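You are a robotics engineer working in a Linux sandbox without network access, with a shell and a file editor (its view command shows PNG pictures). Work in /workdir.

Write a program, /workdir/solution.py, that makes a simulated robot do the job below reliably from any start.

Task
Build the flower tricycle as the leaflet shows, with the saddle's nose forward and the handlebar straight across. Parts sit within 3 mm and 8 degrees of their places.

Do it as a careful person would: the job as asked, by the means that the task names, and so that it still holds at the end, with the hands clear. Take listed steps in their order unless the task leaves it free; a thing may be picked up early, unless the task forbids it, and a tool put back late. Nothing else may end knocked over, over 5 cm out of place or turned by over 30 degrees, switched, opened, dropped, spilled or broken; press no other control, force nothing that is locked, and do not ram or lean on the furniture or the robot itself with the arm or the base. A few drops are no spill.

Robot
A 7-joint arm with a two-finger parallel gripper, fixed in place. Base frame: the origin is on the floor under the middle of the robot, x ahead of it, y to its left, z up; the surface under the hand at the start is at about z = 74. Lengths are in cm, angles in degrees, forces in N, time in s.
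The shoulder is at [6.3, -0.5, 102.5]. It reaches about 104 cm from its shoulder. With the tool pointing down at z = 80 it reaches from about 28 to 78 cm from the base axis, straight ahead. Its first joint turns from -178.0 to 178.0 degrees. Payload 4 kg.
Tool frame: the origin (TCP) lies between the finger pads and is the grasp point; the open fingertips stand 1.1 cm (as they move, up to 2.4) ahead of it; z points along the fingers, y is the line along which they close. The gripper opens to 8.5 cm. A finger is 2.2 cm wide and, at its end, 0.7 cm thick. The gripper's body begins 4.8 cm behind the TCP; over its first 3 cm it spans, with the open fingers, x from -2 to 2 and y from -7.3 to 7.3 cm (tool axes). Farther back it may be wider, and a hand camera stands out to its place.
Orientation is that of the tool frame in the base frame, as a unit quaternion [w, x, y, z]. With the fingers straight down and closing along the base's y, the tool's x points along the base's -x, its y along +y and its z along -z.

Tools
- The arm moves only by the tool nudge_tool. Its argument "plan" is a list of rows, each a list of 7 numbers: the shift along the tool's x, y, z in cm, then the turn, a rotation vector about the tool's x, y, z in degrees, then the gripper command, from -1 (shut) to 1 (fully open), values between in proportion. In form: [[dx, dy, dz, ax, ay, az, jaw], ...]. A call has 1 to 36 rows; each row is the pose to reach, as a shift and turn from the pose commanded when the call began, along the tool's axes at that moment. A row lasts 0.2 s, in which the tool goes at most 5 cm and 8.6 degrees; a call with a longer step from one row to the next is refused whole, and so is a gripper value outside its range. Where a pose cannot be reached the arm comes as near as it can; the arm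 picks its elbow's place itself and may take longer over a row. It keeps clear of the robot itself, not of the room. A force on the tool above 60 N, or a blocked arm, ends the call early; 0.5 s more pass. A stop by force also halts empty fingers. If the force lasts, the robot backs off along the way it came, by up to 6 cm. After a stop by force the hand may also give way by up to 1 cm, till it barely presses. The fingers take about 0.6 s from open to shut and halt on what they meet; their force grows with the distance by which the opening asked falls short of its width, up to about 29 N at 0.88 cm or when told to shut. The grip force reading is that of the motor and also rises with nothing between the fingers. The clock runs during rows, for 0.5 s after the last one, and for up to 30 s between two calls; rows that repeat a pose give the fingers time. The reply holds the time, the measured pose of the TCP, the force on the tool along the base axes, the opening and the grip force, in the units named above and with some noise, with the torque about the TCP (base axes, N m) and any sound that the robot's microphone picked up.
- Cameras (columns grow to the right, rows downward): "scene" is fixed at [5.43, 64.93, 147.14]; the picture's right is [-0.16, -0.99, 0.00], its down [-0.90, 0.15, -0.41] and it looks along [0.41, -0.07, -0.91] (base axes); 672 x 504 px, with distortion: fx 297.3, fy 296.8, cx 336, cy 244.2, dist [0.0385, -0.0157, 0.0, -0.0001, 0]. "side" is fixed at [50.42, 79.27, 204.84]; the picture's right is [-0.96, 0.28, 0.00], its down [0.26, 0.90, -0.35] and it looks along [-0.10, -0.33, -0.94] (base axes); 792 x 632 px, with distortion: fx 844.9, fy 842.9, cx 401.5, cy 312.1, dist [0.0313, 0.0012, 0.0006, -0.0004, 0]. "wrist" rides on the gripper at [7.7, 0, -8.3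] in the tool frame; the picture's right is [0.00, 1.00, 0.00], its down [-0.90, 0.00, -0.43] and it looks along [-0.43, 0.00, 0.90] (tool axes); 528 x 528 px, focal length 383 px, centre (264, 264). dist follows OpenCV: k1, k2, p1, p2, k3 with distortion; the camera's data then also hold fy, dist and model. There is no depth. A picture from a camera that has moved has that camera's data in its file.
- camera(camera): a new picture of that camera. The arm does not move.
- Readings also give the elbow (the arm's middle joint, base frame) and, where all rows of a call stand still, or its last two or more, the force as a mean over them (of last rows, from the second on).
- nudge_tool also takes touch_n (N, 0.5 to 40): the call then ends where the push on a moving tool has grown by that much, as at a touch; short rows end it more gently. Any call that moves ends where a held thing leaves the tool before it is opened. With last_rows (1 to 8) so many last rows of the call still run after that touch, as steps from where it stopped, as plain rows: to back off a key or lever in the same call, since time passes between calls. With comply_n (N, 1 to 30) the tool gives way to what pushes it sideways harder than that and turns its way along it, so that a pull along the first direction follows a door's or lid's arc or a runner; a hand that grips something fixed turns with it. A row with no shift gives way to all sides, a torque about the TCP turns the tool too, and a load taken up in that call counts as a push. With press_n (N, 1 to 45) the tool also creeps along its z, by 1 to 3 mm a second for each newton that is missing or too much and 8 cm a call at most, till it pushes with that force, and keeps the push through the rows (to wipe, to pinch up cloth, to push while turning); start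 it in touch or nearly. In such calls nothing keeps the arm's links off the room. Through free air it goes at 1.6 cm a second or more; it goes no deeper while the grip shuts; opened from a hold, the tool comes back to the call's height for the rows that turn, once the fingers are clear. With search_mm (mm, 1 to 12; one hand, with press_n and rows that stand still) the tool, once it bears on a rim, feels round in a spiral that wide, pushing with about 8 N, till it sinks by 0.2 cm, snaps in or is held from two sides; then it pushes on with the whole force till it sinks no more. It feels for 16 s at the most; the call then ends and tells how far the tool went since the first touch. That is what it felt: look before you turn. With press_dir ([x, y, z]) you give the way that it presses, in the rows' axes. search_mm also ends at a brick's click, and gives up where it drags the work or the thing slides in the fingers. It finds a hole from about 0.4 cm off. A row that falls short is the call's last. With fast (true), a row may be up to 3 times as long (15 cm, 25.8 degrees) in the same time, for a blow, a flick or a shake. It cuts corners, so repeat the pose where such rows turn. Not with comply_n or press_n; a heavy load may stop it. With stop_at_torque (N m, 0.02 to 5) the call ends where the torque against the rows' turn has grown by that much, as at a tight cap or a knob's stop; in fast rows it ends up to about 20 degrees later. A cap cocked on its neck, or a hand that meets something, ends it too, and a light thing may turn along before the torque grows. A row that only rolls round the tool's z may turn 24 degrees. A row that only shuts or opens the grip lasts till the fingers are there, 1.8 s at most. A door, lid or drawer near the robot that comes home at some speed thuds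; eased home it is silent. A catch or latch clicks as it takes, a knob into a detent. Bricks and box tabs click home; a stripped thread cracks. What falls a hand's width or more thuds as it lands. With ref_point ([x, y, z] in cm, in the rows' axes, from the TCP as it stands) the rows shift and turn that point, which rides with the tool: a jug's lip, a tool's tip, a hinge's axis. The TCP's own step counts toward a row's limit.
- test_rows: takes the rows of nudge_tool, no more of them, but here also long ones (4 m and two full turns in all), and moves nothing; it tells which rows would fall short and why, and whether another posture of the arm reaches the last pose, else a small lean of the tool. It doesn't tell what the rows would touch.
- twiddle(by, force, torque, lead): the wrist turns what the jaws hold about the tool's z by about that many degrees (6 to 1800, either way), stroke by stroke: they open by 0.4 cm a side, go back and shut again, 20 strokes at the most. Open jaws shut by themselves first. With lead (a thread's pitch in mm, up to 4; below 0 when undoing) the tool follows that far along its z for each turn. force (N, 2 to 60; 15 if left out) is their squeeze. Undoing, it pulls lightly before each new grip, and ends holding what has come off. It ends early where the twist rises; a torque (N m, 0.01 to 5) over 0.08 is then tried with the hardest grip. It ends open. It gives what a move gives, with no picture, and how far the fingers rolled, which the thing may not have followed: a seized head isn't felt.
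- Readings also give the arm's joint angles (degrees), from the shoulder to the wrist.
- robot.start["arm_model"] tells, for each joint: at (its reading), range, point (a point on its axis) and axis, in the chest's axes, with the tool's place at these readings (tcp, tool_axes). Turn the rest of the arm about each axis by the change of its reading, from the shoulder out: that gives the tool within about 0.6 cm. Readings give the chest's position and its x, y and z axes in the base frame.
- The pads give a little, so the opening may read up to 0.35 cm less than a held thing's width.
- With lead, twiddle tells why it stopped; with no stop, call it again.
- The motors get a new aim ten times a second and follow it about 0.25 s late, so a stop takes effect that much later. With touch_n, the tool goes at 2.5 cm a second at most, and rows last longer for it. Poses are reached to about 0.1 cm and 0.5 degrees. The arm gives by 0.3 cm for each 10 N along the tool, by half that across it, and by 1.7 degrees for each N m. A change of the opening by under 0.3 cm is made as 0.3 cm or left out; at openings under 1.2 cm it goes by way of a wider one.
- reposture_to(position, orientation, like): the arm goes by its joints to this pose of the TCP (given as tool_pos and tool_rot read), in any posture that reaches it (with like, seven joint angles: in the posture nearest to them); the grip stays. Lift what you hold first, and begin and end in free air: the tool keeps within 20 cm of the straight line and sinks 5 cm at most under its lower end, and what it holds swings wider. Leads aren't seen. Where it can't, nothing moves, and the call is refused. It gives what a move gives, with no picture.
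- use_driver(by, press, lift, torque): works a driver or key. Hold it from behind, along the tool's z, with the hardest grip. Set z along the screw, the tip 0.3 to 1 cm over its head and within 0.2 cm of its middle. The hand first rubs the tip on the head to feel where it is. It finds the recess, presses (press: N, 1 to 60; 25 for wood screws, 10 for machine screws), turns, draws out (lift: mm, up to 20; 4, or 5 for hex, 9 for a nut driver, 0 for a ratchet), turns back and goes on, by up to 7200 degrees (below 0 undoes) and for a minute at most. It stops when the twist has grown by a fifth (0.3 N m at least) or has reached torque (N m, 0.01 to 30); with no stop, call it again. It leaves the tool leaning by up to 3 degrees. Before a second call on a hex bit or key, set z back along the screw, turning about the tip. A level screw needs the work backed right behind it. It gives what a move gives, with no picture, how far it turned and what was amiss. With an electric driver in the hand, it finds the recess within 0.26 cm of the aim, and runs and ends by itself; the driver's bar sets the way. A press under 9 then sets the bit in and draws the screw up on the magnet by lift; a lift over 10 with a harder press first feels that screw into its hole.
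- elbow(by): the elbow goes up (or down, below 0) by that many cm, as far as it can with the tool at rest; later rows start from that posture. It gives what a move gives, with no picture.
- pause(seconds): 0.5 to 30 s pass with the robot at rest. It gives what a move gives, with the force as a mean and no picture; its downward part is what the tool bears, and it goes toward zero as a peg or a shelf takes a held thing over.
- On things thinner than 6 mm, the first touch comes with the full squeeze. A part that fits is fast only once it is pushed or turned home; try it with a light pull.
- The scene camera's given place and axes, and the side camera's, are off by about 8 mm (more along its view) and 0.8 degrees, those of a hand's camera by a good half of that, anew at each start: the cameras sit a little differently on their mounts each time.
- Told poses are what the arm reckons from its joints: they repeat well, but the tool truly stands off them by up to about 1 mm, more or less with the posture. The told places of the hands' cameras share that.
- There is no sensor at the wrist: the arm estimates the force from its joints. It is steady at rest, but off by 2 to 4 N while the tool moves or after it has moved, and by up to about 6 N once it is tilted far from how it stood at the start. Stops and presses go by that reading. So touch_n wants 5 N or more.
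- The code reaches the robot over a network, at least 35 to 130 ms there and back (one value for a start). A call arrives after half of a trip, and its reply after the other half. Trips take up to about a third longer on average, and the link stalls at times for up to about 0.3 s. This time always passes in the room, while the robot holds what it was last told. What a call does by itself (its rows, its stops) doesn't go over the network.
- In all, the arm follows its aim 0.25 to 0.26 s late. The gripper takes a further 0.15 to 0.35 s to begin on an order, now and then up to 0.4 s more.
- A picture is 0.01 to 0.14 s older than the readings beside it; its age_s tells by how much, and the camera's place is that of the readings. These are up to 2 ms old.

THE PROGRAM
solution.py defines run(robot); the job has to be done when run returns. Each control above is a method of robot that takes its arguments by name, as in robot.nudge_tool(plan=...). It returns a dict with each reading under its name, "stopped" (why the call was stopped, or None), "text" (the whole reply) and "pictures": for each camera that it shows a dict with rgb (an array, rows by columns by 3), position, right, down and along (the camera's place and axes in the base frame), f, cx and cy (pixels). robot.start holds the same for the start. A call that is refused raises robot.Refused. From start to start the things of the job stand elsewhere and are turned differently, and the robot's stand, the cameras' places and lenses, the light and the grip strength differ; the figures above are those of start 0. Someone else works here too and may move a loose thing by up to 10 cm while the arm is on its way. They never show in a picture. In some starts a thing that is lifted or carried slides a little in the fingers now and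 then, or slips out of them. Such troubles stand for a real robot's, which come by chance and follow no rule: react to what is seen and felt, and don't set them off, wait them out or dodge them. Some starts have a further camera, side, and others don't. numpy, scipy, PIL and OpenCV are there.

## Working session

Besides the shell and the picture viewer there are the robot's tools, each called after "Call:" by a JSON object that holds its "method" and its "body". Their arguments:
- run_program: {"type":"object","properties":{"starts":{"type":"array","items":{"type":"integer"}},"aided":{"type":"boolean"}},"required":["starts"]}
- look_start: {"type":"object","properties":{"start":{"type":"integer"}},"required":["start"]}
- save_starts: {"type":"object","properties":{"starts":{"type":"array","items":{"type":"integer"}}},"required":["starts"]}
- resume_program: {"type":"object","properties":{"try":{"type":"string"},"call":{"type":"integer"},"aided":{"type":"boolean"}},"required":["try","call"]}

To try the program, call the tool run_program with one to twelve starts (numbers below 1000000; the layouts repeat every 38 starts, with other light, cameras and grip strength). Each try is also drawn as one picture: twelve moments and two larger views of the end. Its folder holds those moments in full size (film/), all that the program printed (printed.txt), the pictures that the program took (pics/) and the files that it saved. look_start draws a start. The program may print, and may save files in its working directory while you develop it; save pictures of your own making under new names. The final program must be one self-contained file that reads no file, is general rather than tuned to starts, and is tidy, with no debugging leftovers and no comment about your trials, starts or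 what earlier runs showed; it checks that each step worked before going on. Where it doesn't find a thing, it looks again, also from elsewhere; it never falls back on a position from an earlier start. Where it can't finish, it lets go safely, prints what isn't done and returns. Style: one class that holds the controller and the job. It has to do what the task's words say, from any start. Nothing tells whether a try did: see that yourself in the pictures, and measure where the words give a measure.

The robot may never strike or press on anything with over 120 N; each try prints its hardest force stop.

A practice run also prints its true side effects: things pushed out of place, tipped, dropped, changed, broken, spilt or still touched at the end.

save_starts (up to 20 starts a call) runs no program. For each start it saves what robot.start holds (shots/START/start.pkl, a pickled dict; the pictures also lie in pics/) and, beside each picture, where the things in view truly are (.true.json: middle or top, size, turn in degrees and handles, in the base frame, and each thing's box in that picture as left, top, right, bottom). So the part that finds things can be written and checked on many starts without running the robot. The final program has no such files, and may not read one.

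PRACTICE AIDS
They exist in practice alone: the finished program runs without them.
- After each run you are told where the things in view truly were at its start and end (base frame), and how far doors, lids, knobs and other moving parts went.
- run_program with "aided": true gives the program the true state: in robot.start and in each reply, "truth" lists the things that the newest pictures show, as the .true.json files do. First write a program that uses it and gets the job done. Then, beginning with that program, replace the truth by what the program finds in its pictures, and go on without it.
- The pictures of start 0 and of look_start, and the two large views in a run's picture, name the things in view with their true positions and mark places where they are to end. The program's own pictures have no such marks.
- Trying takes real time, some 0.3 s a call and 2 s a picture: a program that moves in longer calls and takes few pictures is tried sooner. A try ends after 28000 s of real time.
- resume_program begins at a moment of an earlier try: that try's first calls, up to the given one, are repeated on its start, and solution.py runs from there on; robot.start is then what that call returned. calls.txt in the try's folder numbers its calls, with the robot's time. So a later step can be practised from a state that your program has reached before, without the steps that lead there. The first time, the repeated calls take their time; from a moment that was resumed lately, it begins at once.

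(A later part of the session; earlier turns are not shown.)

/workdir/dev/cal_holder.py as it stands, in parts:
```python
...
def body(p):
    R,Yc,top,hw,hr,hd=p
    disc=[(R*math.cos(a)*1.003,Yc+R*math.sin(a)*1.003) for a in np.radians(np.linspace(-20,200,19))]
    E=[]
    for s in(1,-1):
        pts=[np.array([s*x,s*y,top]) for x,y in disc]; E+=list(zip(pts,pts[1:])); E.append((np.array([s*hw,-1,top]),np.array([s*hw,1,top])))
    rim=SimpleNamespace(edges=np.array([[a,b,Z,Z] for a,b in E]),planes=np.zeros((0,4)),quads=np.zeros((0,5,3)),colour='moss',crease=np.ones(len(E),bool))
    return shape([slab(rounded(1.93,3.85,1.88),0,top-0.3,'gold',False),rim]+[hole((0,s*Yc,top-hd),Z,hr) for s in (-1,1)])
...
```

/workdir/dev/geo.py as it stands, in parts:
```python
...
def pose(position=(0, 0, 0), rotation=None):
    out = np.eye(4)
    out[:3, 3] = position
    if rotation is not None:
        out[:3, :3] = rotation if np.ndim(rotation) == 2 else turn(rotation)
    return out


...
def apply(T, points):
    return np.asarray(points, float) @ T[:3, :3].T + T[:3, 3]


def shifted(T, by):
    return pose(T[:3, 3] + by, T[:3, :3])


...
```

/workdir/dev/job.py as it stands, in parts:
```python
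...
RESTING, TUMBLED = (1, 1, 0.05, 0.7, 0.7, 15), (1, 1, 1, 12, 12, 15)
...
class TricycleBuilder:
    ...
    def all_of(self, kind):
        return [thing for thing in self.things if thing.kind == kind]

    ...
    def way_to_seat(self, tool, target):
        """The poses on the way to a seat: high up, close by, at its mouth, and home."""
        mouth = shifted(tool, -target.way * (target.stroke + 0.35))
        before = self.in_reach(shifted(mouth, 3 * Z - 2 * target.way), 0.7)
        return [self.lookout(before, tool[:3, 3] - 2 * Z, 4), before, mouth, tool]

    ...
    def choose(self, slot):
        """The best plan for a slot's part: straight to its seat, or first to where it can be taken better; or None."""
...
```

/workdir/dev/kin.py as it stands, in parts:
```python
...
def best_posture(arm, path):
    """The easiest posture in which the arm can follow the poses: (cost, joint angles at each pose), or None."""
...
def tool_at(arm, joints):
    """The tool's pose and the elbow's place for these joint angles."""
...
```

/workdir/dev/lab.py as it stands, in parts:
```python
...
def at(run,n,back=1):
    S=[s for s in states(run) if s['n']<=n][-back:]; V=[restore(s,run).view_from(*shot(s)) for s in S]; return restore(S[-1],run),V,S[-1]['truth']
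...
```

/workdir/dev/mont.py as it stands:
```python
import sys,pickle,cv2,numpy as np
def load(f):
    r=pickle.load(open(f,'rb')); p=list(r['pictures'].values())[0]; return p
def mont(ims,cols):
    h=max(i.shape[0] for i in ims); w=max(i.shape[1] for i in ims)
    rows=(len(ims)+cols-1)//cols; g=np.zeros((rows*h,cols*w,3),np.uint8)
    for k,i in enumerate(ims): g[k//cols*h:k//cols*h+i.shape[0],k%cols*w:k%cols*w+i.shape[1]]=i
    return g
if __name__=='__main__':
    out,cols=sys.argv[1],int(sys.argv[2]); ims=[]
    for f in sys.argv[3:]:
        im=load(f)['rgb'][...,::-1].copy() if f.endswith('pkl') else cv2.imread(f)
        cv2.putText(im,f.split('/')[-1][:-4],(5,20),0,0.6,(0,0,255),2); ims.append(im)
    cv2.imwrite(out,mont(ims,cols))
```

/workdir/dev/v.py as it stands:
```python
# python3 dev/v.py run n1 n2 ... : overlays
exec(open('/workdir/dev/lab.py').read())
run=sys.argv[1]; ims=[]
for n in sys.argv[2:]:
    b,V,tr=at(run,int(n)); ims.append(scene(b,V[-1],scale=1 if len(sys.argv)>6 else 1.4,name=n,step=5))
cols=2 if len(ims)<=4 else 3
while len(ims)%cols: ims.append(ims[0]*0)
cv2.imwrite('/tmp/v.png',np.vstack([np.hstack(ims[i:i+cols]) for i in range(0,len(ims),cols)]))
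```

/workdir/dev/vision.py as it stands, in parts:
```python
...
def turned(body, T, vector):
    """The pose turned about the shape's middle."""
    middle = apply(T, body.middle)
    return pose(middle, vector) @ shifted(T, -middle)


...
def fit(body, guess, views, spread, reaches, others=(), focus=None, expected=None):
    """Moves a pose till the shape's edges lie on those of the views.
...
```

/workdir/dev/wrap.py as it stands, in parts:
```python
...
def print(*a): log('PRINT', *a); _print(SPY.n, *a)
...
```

View /tmp/v.png

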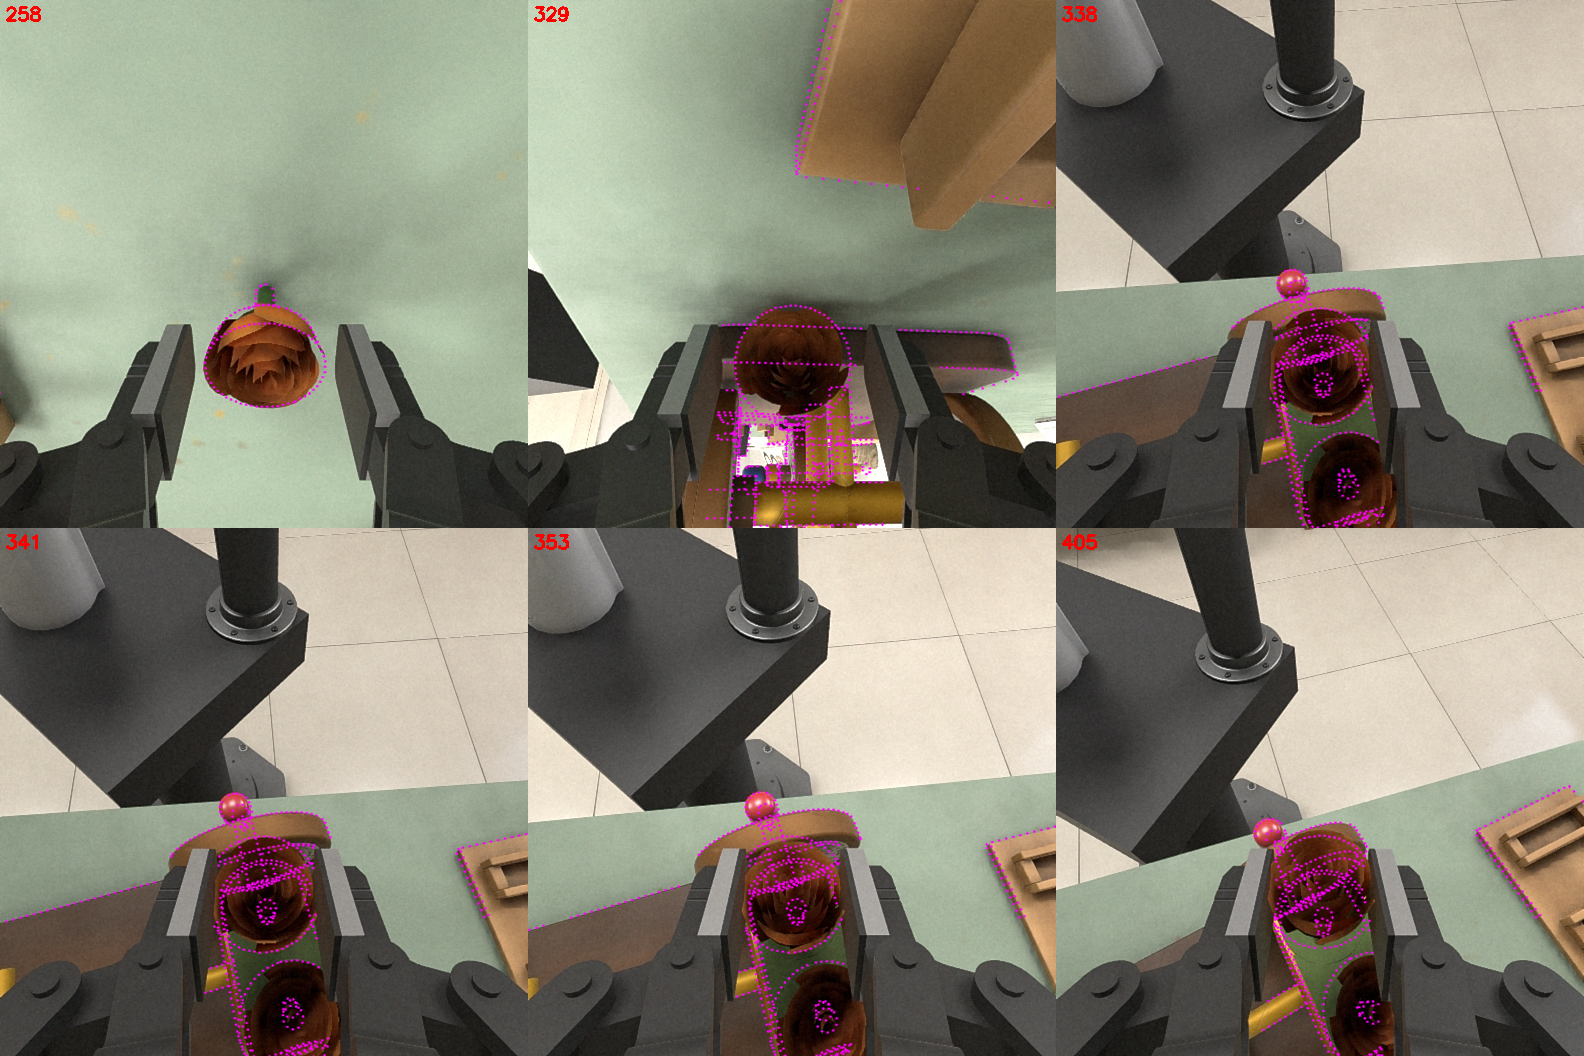

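```bash
cd /workdir; sh dev/L 017_start0 66 106 150 | grep -E "PLAN|PRINT|locate pin|grip|rep" ; sh dev/L 017_start0 345 445 150 | grep -E "PLAN|PRINT|locate saddle|grip|MOUNT|touch|w [0-4]\.[0-9]* [0-9][0-9]" | grep -vE "^[0-9]* (nud [0-9]* \[|rep)" ; sh dev/S 017_start0 462 110 | grep -E "MOUNTED|PLAN" | head -24
```

```text
68 PLAN left linchpin to head tube cost 6.3 w 1.58 -7 82 cpu 3
70 rep 0 [40.46,43.27,95.54] F[0.1,-0.3,0.1] w 2.37 0.1 [52 43 0 60 0 84 3]
72 PRINT left linchpin: the pin is not where it was
74 rep 0 [35.32,32.48,107.67] F[1.2,0.5,1.3] w 8.51 0.1 [ 52 0 2 108 5 46 -10]
75 PLAN left linchpin to table cost 8.7 w 1.58 15 15 cpu 7
76 rep 0 [66.81,21.3,95.63] F[2.2,-1.1,1.6] w 8.51 0.1 [ 12 45 -2 58 -12 71 65]
77 locate pin 1 moved [0.08,-0.03,-0.01,-0.03,0.01,0.28] err [-0.01,0.01,0.0] tilt 90/90
79 locate pin 2 moved [-0.01,-0.02,-0.0,-0.04,0.01,0.55] err [-0.03,-0.01,-0.0] tilt 90/90
85 rep 0 [41.37,59.18,97.59] F[0.3,-0.4,0.4] w 1.6 23.4 [51 53 -8 38 -7 82 61]
86 rep 0 [-5.98,68.39,99.62] F[0.3,-0.7,0.8] w 1.6 23.2 [ 91 54 -13 34 -2 85 56]
87 grip pin [0.03,0.01,0.04,0.15,-0.83,-0.53] err [0.06,0.01,0.02] tilt 91/89
91 PLAN left linchpin to head tube cost 9.2 w 1.58 0 90 cpu 0
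93 rep 0 [-8.17,65.06,95.36] F[1.6,-0.1,-0.6] w 2.5 0.1 [ 95 59 -32 32 27 93 43]
95 locate pin 1 moved [-1.1,0.79,0.0,0.06,0.12,0.52] err [-0.0,0.03,0.0] tilt 90/90
97 locate pin 2 moved [-0.25,0.09,-0.0,-0.0,-0.01,-0.67] err [0.05,0.02,-0.0] tilt 90/90
104 rep 0 [30.62,42.56,99.55] F[1.7,0.5,-0.8] w 1.57 23.0 [ 23 35 -19 86 -34 73 114]
105 grip pin [0.54,-0.03,0.15,-0.15,-3.35,1.34] err [-0.04,-0.01,-0.15] tilt 50/46
105 PRINT left linchpin: the hand has no room at the seat
105 PLAN left linchpin to table cost 8.3 w 1.58 3 3 cpu 2
106 rep 0 [-3.27,64.81,99.5] F[1.4,0.2,-0.5] w 1.57 22.8 [ 96 58 -20 23 20 102 -128]
345 MOUNTED right rose 1 True [0.04,0.0,0.08,1.74] err [-0.12,0.02,0.1] tilt 2/0
345 PLAN saddle to head tube cost 5.5 w 3.05 -30 60 cpu 1
349 locate saddle 1 moved [-0.02,0.14,-0.0,-0.03,-0.0,1.89] err [-0.05,0.16,-0.23] tilt 90/90
351 locate saddle 2 moved [-0.29,0.17,-1.26,72.59,1.25,11.55] err [-0.34,0.33,-1.49] tilt 72/90
351 PRINT saddle: the saddle lies otherwise than planned for
351 PLAN saddle to head tube cost 5.8 w 4.28 -15 57 cpu 1
355 locate saddle 1 moved [0.49,-0.14,1.26,-72.54,-1.81,-10.7] err [0.16,0.19,-0.23] tilt 90/90
355 PRINT saddle: the saddle lies otherwise than planned for
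355 PLAN saddle to head tube cost 5.5 w 3.05 -30 60 cpu 1
357 locate saddle 1 moved [0.13,0.07,-0.0,-0.01,-0.03,0.98] err [0.29,0.26,-0.23] tilt 90/90
359 locate saddle 2 moved [0.28,0.1,-0.0,-0.02,0.03,1.34] err [0.57,0.36,-0.23] tilt 90/90
361 nud 11 {'touch_n': 9} [50.39,15.67,78.69] F[0.0,-1.4,-0.5] w 4.13 0.0 
365 PRINT saddle: the fingers did not close on the saddle
369 PLAN saddle to head tube cost 9.1 w 3.05 0 90 cpu 1
371 locate saddle 1 moved [0.06,0.01,0.0,0.04,-0.01,-1.2] err [0.04,0.07,-0.03] tilt 90/90
373 locate saddle 2 moved [-0.02,-0.02,0.02,0.08,0.01,0.03] err [0.03,0.05,-0.01] tilt 90/90
374 nud 11 {'touch_n': 9} [49.0,15.72,76.89] F[0.8,1.3,1.5] w 4.19 0.0 
380 grip saddle [0.16,-0.08,-0.13,-4.21,-0.74,0.3] err [0.01,0.04,0.17] tilt 47/47
380 PRINT saddle: the hand has no room at the seat
380 PLAN saddle to head tube cost 8.7 w 3.05 4 91 cpu 0
383 grip saddle [-0.03,-0.0,-0.01,-0.08,-0.45,-0.24] err [-0.09,0.04,0.15] tilt 48/47
385 grip saddle [0.0,0.0,0.01,-0.06,0.01,-0.06] err [-0.2,0.05,0.04] tilt 0/1
387 grip saddle [-0.0,0.0,0.01,-0.0,0.02,-0.05] err [-0.1,0.06,0.02] tilt 0/1
389 nud 10 {'touch_n': 8} [28.08,44.12,88.47] F[0.2,-0.7,8.4] w 3.14 28.1 
390 grip saddle [0.01,-0.02,-0.01,-0.14,-1.17,0.3] err [-0.12,0.08,0.08] tilt 1/0
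393 MOUNTED head tube 1 True [0.02,-0.0,0.05,0.4] err [-0.09,0.06,0.03] tilt 1/0
393 PLAN saddle to saddle cost 1.1 w 3.05 0 -1 cpu 1
398 MOUNTED head tube 1 True [0.04,-0.03,0.08,1.15] err [-0.06,0.06,0.05] tilt 1/0
400 MOUNTED head tube 2 True [0.05,-0.03,0.07,1.12] err [-0.05,0.07,0.05] tilt 1/0
401 nud 12 {'touch_n': 9} [30.02,43.46,89.53] F[1.6,0.8,1.5] w 4.19 0.0 
407 grip saddle [0.21,0.19,-0.19,1.51,1.01,7.66] err [0.06,0.22,0.22] tilt 2/3
409 grip saddle [-0.0,-0.02,0.0,0.24,0.19,1.0] err [-0.02,0.26,0.27] tilt 0/4
411 grip saddle [0.01,-0.01,-0.01,1.17,-0.72,0.85] err [-0.0,0.26,0.25] tilt 1/4
413 nud 10 {'touch_n': 8} [26.42,38.36,89.31] F[-0.1,-0.1,1.6] w 3.07 26.7 stopped in row 4: TOUCH
414 grip saddle [0.0,0.02,0.0,-0.48,-0.11,-0.27] err [-0.03,0.26,0.2] tilt 1/4
415 PRINT saddle: the saddle did not go in
415 PLAN saddle to saddle cost 0.0 w 3.05 3 -2 cpu 0
418 grip saddle [-0.02,-0.0,-0.0,-0.83,1.1,-0.93] err [-0.01,0.27,0.21] tilt 1/4
420 grip saddle [0.0,-0.01,0.0,0.12,-0.08,0.38] err [0.01,0.23,0.24] tilt 0/4
422 grip saddle [0.0,-0.0,0.0,0.14,0.1,0.17] err [0.06,0.27,0.22] tilt 0/4
424 nud 10 {'touch_n': 8} [26.41,38.47,87.27] F[0.2,-0.8,0.2] w 3.07 26.3 stopped in row 10: TOUCH
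425 grip saddle [-0.0,0.03,-0.01,0.7,-0.67,1.13] err [-0.07,0.15,0.15] tilt 1/2
428 MOUNTED saddle 1 True [0.06,0.04,0.18,3.28] err [-0.03,0.1,0.16] tilt 2/0
428 PLAN handlebar to handlebar cost 0.2 w 1.18 0 0 cpu 0
435 nud 11 {'touch_n': 9} [64.54,26.02,80.86] F[0.5,-0.4,0.2] w 2.27 0.1 
441 grip handlebar [0.0,-0.0,-0.01,0.1,0.08,0.13] err [0.0,0.07,0.02] tilt 0/0
443 grip handlebar [0.0,-0.0,-0.0,0.02,0.09,0.01] err [0.04,0.05,0.05] tilt 0/0
445 grip handlebar [-0.0,-0.0,-0.0,0.07,0.05,0.0] err [0.01,-0.01,0.01] tilt 0/0
462 MOUNTED left linchpin 2 True [0.11,0.03,0.12,3.77] err [-0.04,0.11,0.05] tilt 4/6
471 MOUNTED left linchpin 1 True [0.09,0.03,0.11,3.31] err [-0.09,0.1,0.15] tilt 4/6
474 MOUNTED right linchpin 1 True [0.05,-0.03,-0.28,3.08] err [-0.01,0.09,-0.22] tilt 3/6
477 MOUNTED right linchpin 1 True [0.07,-0.03,-0.1,3.24] err [-0.0,0.11,-0.04] tilt 3/6
479 MOUNTED right linchpin 2 True [0.08,-0.02,-0.15,3.22] err [-0.01,0.12,-0.08] tilt 3/6
488 MOUNTED right linchpin 1 True [0.06,-0.01,-0.2,2.64] err [0.03,0.01,-0.11] tilt 3/6
493 MOUNTED left rear wheel 2 True [-0.02,0.06,-0.01,0.74] err [-0.06,0.0,-0.0] tilt 90/90
493 MOUNTED right rear wheel 2 True [0.01,-0.0,-0.02,0.25] err [0.11,0.08,0.05] tilt 90/90
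493 MOUNTED left linchpin 2 True [0.05,0.02,-0.23,2.39] err [-0.06,0.04,-0.24] tilt 3/6
493 MOUNTED right linchpin 2 True [0.04,-0.02,-0.41,2.29] err [0.1,-0.04,-0.34] tilt 2/6
493 MOUNTED front wheel 2 True [-0.01,0.1,0.08,0.45] err [-0.0,0.05,0.04] tilt 90/90
493 MOUNTED front axle 2 True [0.0,-0.07,-0.0,0.29] err [0.01,0.02,0.1] tilt 90/90
493 MOUNTED flower holder 2 True [0.03,-0.09,0.3,2.46] err [0.03,0.04,0.31] tilt 3/0
493 MOUNTED left rose 2 True [0.01,-0.0,0.06,0.66] err [0.0,0.01,0.06] tilt 1/0
493 MOUNTED right rose 2 True [0.03,-0.02,-0.07,2.32] err [0.1,-0.05,-0.05] tilt 2/0
493 MOUNTED saddle 2 True [-0.02,0.02,0.26,1.22] err [-0.05,0.03,0.23] tilt 0/0
493 MOUNTED handlebar 2 True [0.01,-0.01,0.25,1.3] err [-0.02,0.02,0.19] tilt 1/0
495 MOUNTED right linchpin 1 True [0.06,-0.02,-0.24,3.06] err [0.08,-0.02,-0.19] tilt 3/6
498 MOUNTED right linchpin 1 True [0.06,-0.03,-0.14,2.79] err [0.09,-0.03,-0.09] tilt 3/6
500 MOUNTED right linchpin 2 True [0.05,-0.03,-0.04,4.31] err [0.09,-0.03,0.01] tilt 4/6
510 MOUNTED right linchpin 1 True [0.07,-0.01,-0.04,3.4] err [0.07,-0.0,-0.0] tilt 4/6
513 MOUNTED flower holder 1 True [-0.0,0.0,0.37,1.66] err [-0.01,0.06,0.38] tilt 2/0
516 MOUNTED flower holder 1 True [-0.02,-0.01,0.04,1.13] err [-0.02,0.03,0.05] tilt 1/0
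518 MOUNTED flower holder 2 True [-0.01,-0.09,0.05,1.14] err [0.03,-0.01,0.07] tilt 1/0
```

```bash
cd /workdir; rm -f /tmp/v.png; python3 dev/v.py 017_start0 72 105 351 364 380 412
```

```text
(no output)
```

View /tmp/v.png

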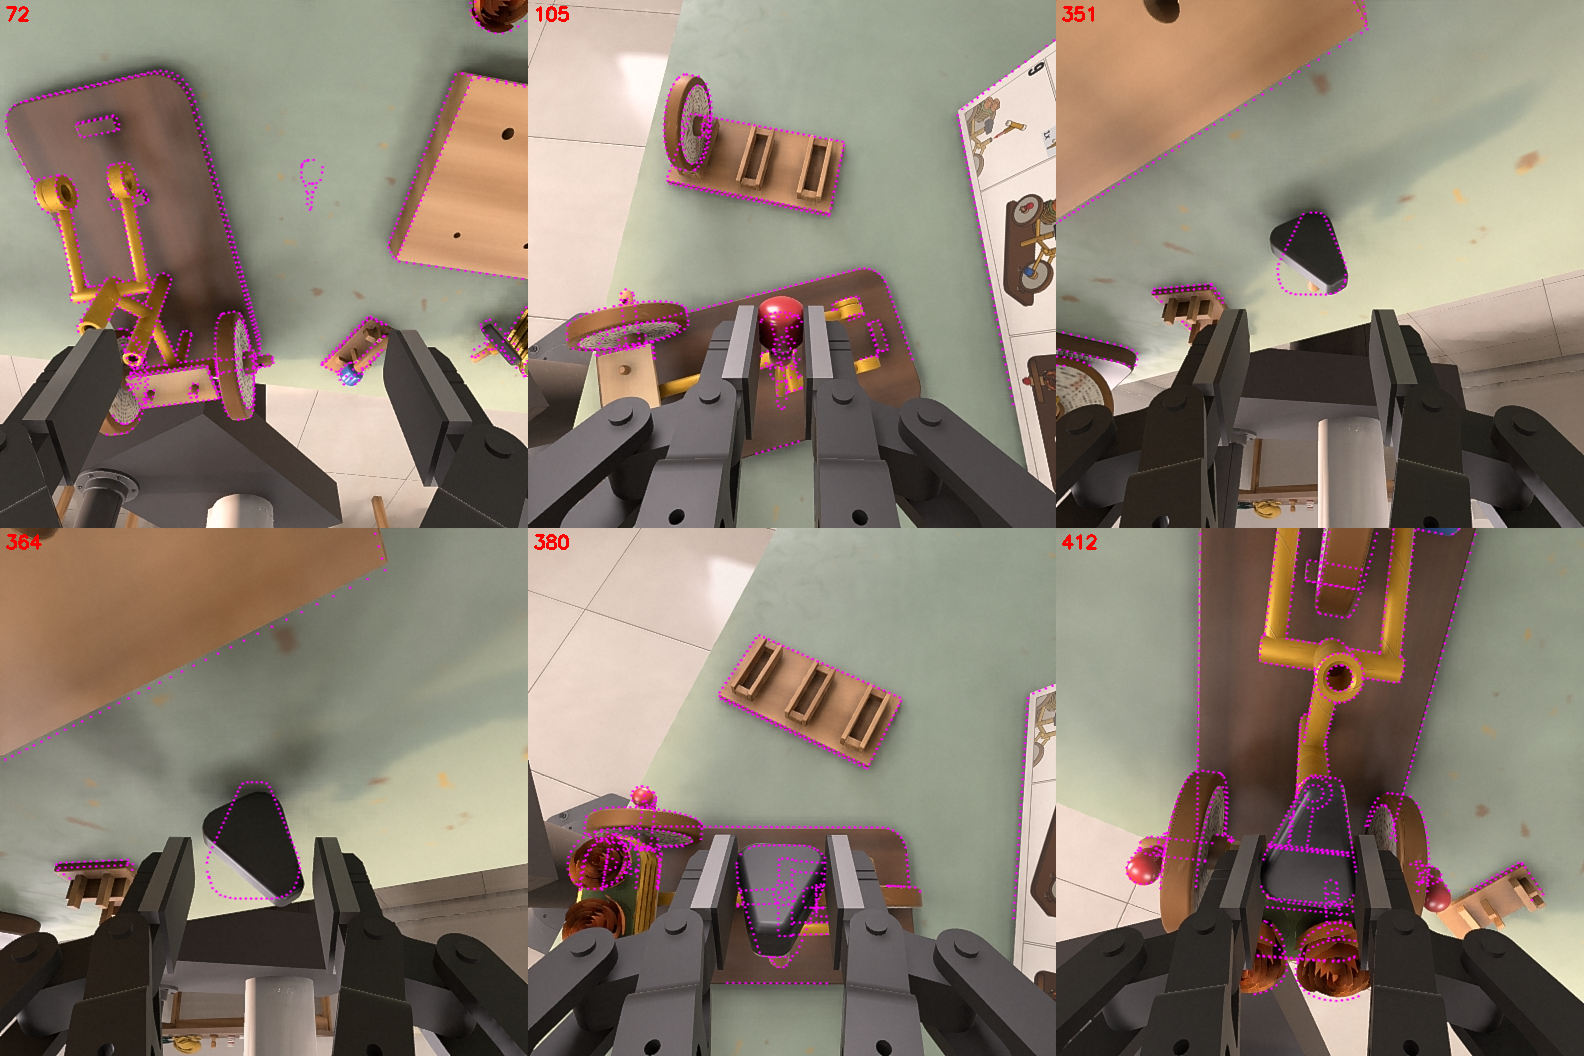

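```bash
cd /workdir; cat > /tmp/a.py <<'E'
exec(open('/workdir/dev/lab.py').read())
out=[]
for run,n in (('016_start11',315),('017_start33',299)):
    b,V,tr=at(run,n); slot=b.steps[8]; pl=b.choose(slot); st=b.way_to_seat(pl.goal@pl.grasp,pl.target); c,q=best_posture(b.arm,st)
    T=st[0]; print(run,pl.cost,T[:3,3].round(1),T[:3,2].round(2),T[:3,0].round(2),q.round(),tool_at(b.arm,q[0])[1].round(),(T[:3,3]-31*T[:3,2]).round())
    out.append((T.tolist(),q[0].tolist()))
pickle.dump(out,open('/tmp/t.pk','wb'))
b,V,tr=at('017_start0',359,3); s=b.all_of('saddle')[0]; R=[]
for a in range(-180,180,30):
  for yw in (-10,0,10):
    T=turned(s.body,s.pose,s.pose[:3,2]*a); T=turned(s.body,T,Z*yw); T=shifted(T,[47.8,14.7,76.3]-apply(T,s.body.middle)); f=fit(s.body,T,V[-2:],TUMBLED,(8,6,4,3,2,2)); R.append((f.support,f.agreement,f.pose[2,:3].round(2),apply(f.pose,s.body.middle).round(2),apply(f.pose,s.body.corners)[:,2].min().round(2)))
for r in sorted(R,key=lambda r:-r[0])[:3]: print(r)
E
export OMP_NUM_THREADS=1 OPENBLAS_NUM_THREADS=1; python3 /tmp/a.py; grep -h REFUSED runs/*/log.txt runs/*/printed.txt 2>/dev/null | cut -d' ' -f3- | sort | uniq -c
```

```text
016_start11 7.985785736063748 [37.2 10.9 99.5] [ 0.53 -0.41 -0.75] [ 0.59 -0.46  0.66] [[  12.   10.  -52.  127. -127.  -70.   48.]
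 [  66.   46.  -14.  134. -113.  -88.   -3.]
 [  67.   55.  -12.  133. -111.  -85.  -10.]
 [  68.   59.  -11.  132. -110.  -84.  -13.]] [ 13.   2. 144.] [ 21.  23. 123.]
017_start33 9.022793314085076 [13.9 37.4 99.6] [ 0.62  0.12 -0.78] [0.76 0.15 0.63] [[  60.   28.  -68.  114. -121.  -87.   41.]
 [  88.   42.  -47.  120. -110. -100.   14.]
 [  92.   49.  -42.  121. -108.  -97.    7.]
 [  93.   52.  -39.  121. -106.  -95.    4.]] [ 16.  17. 140.] [ -5.  34. 124.]
(np.float64(188.6973913020153), np.float64(0.7701934338857767), array([ 0.85, -0.53, -0.01]), array([47.82, 14.78, 76.27]), np.float64(74.02))
(np.float64(188.41169711563356), np.float64(0.7690273351658513), array([ 0.85, -0.53, -0.01]), array([47.82, 14.78, 76.27]), np.float64(74.02))
(np.float64(188.10080433845036), np.float64(0.7677583850548995), array([ 0.85, -0.53, -0.01]), array([47.82, 14.78, 76.27]), np.float64(74.02))
     25 REFUSED reposture_to it found no way there; nothing moved
```

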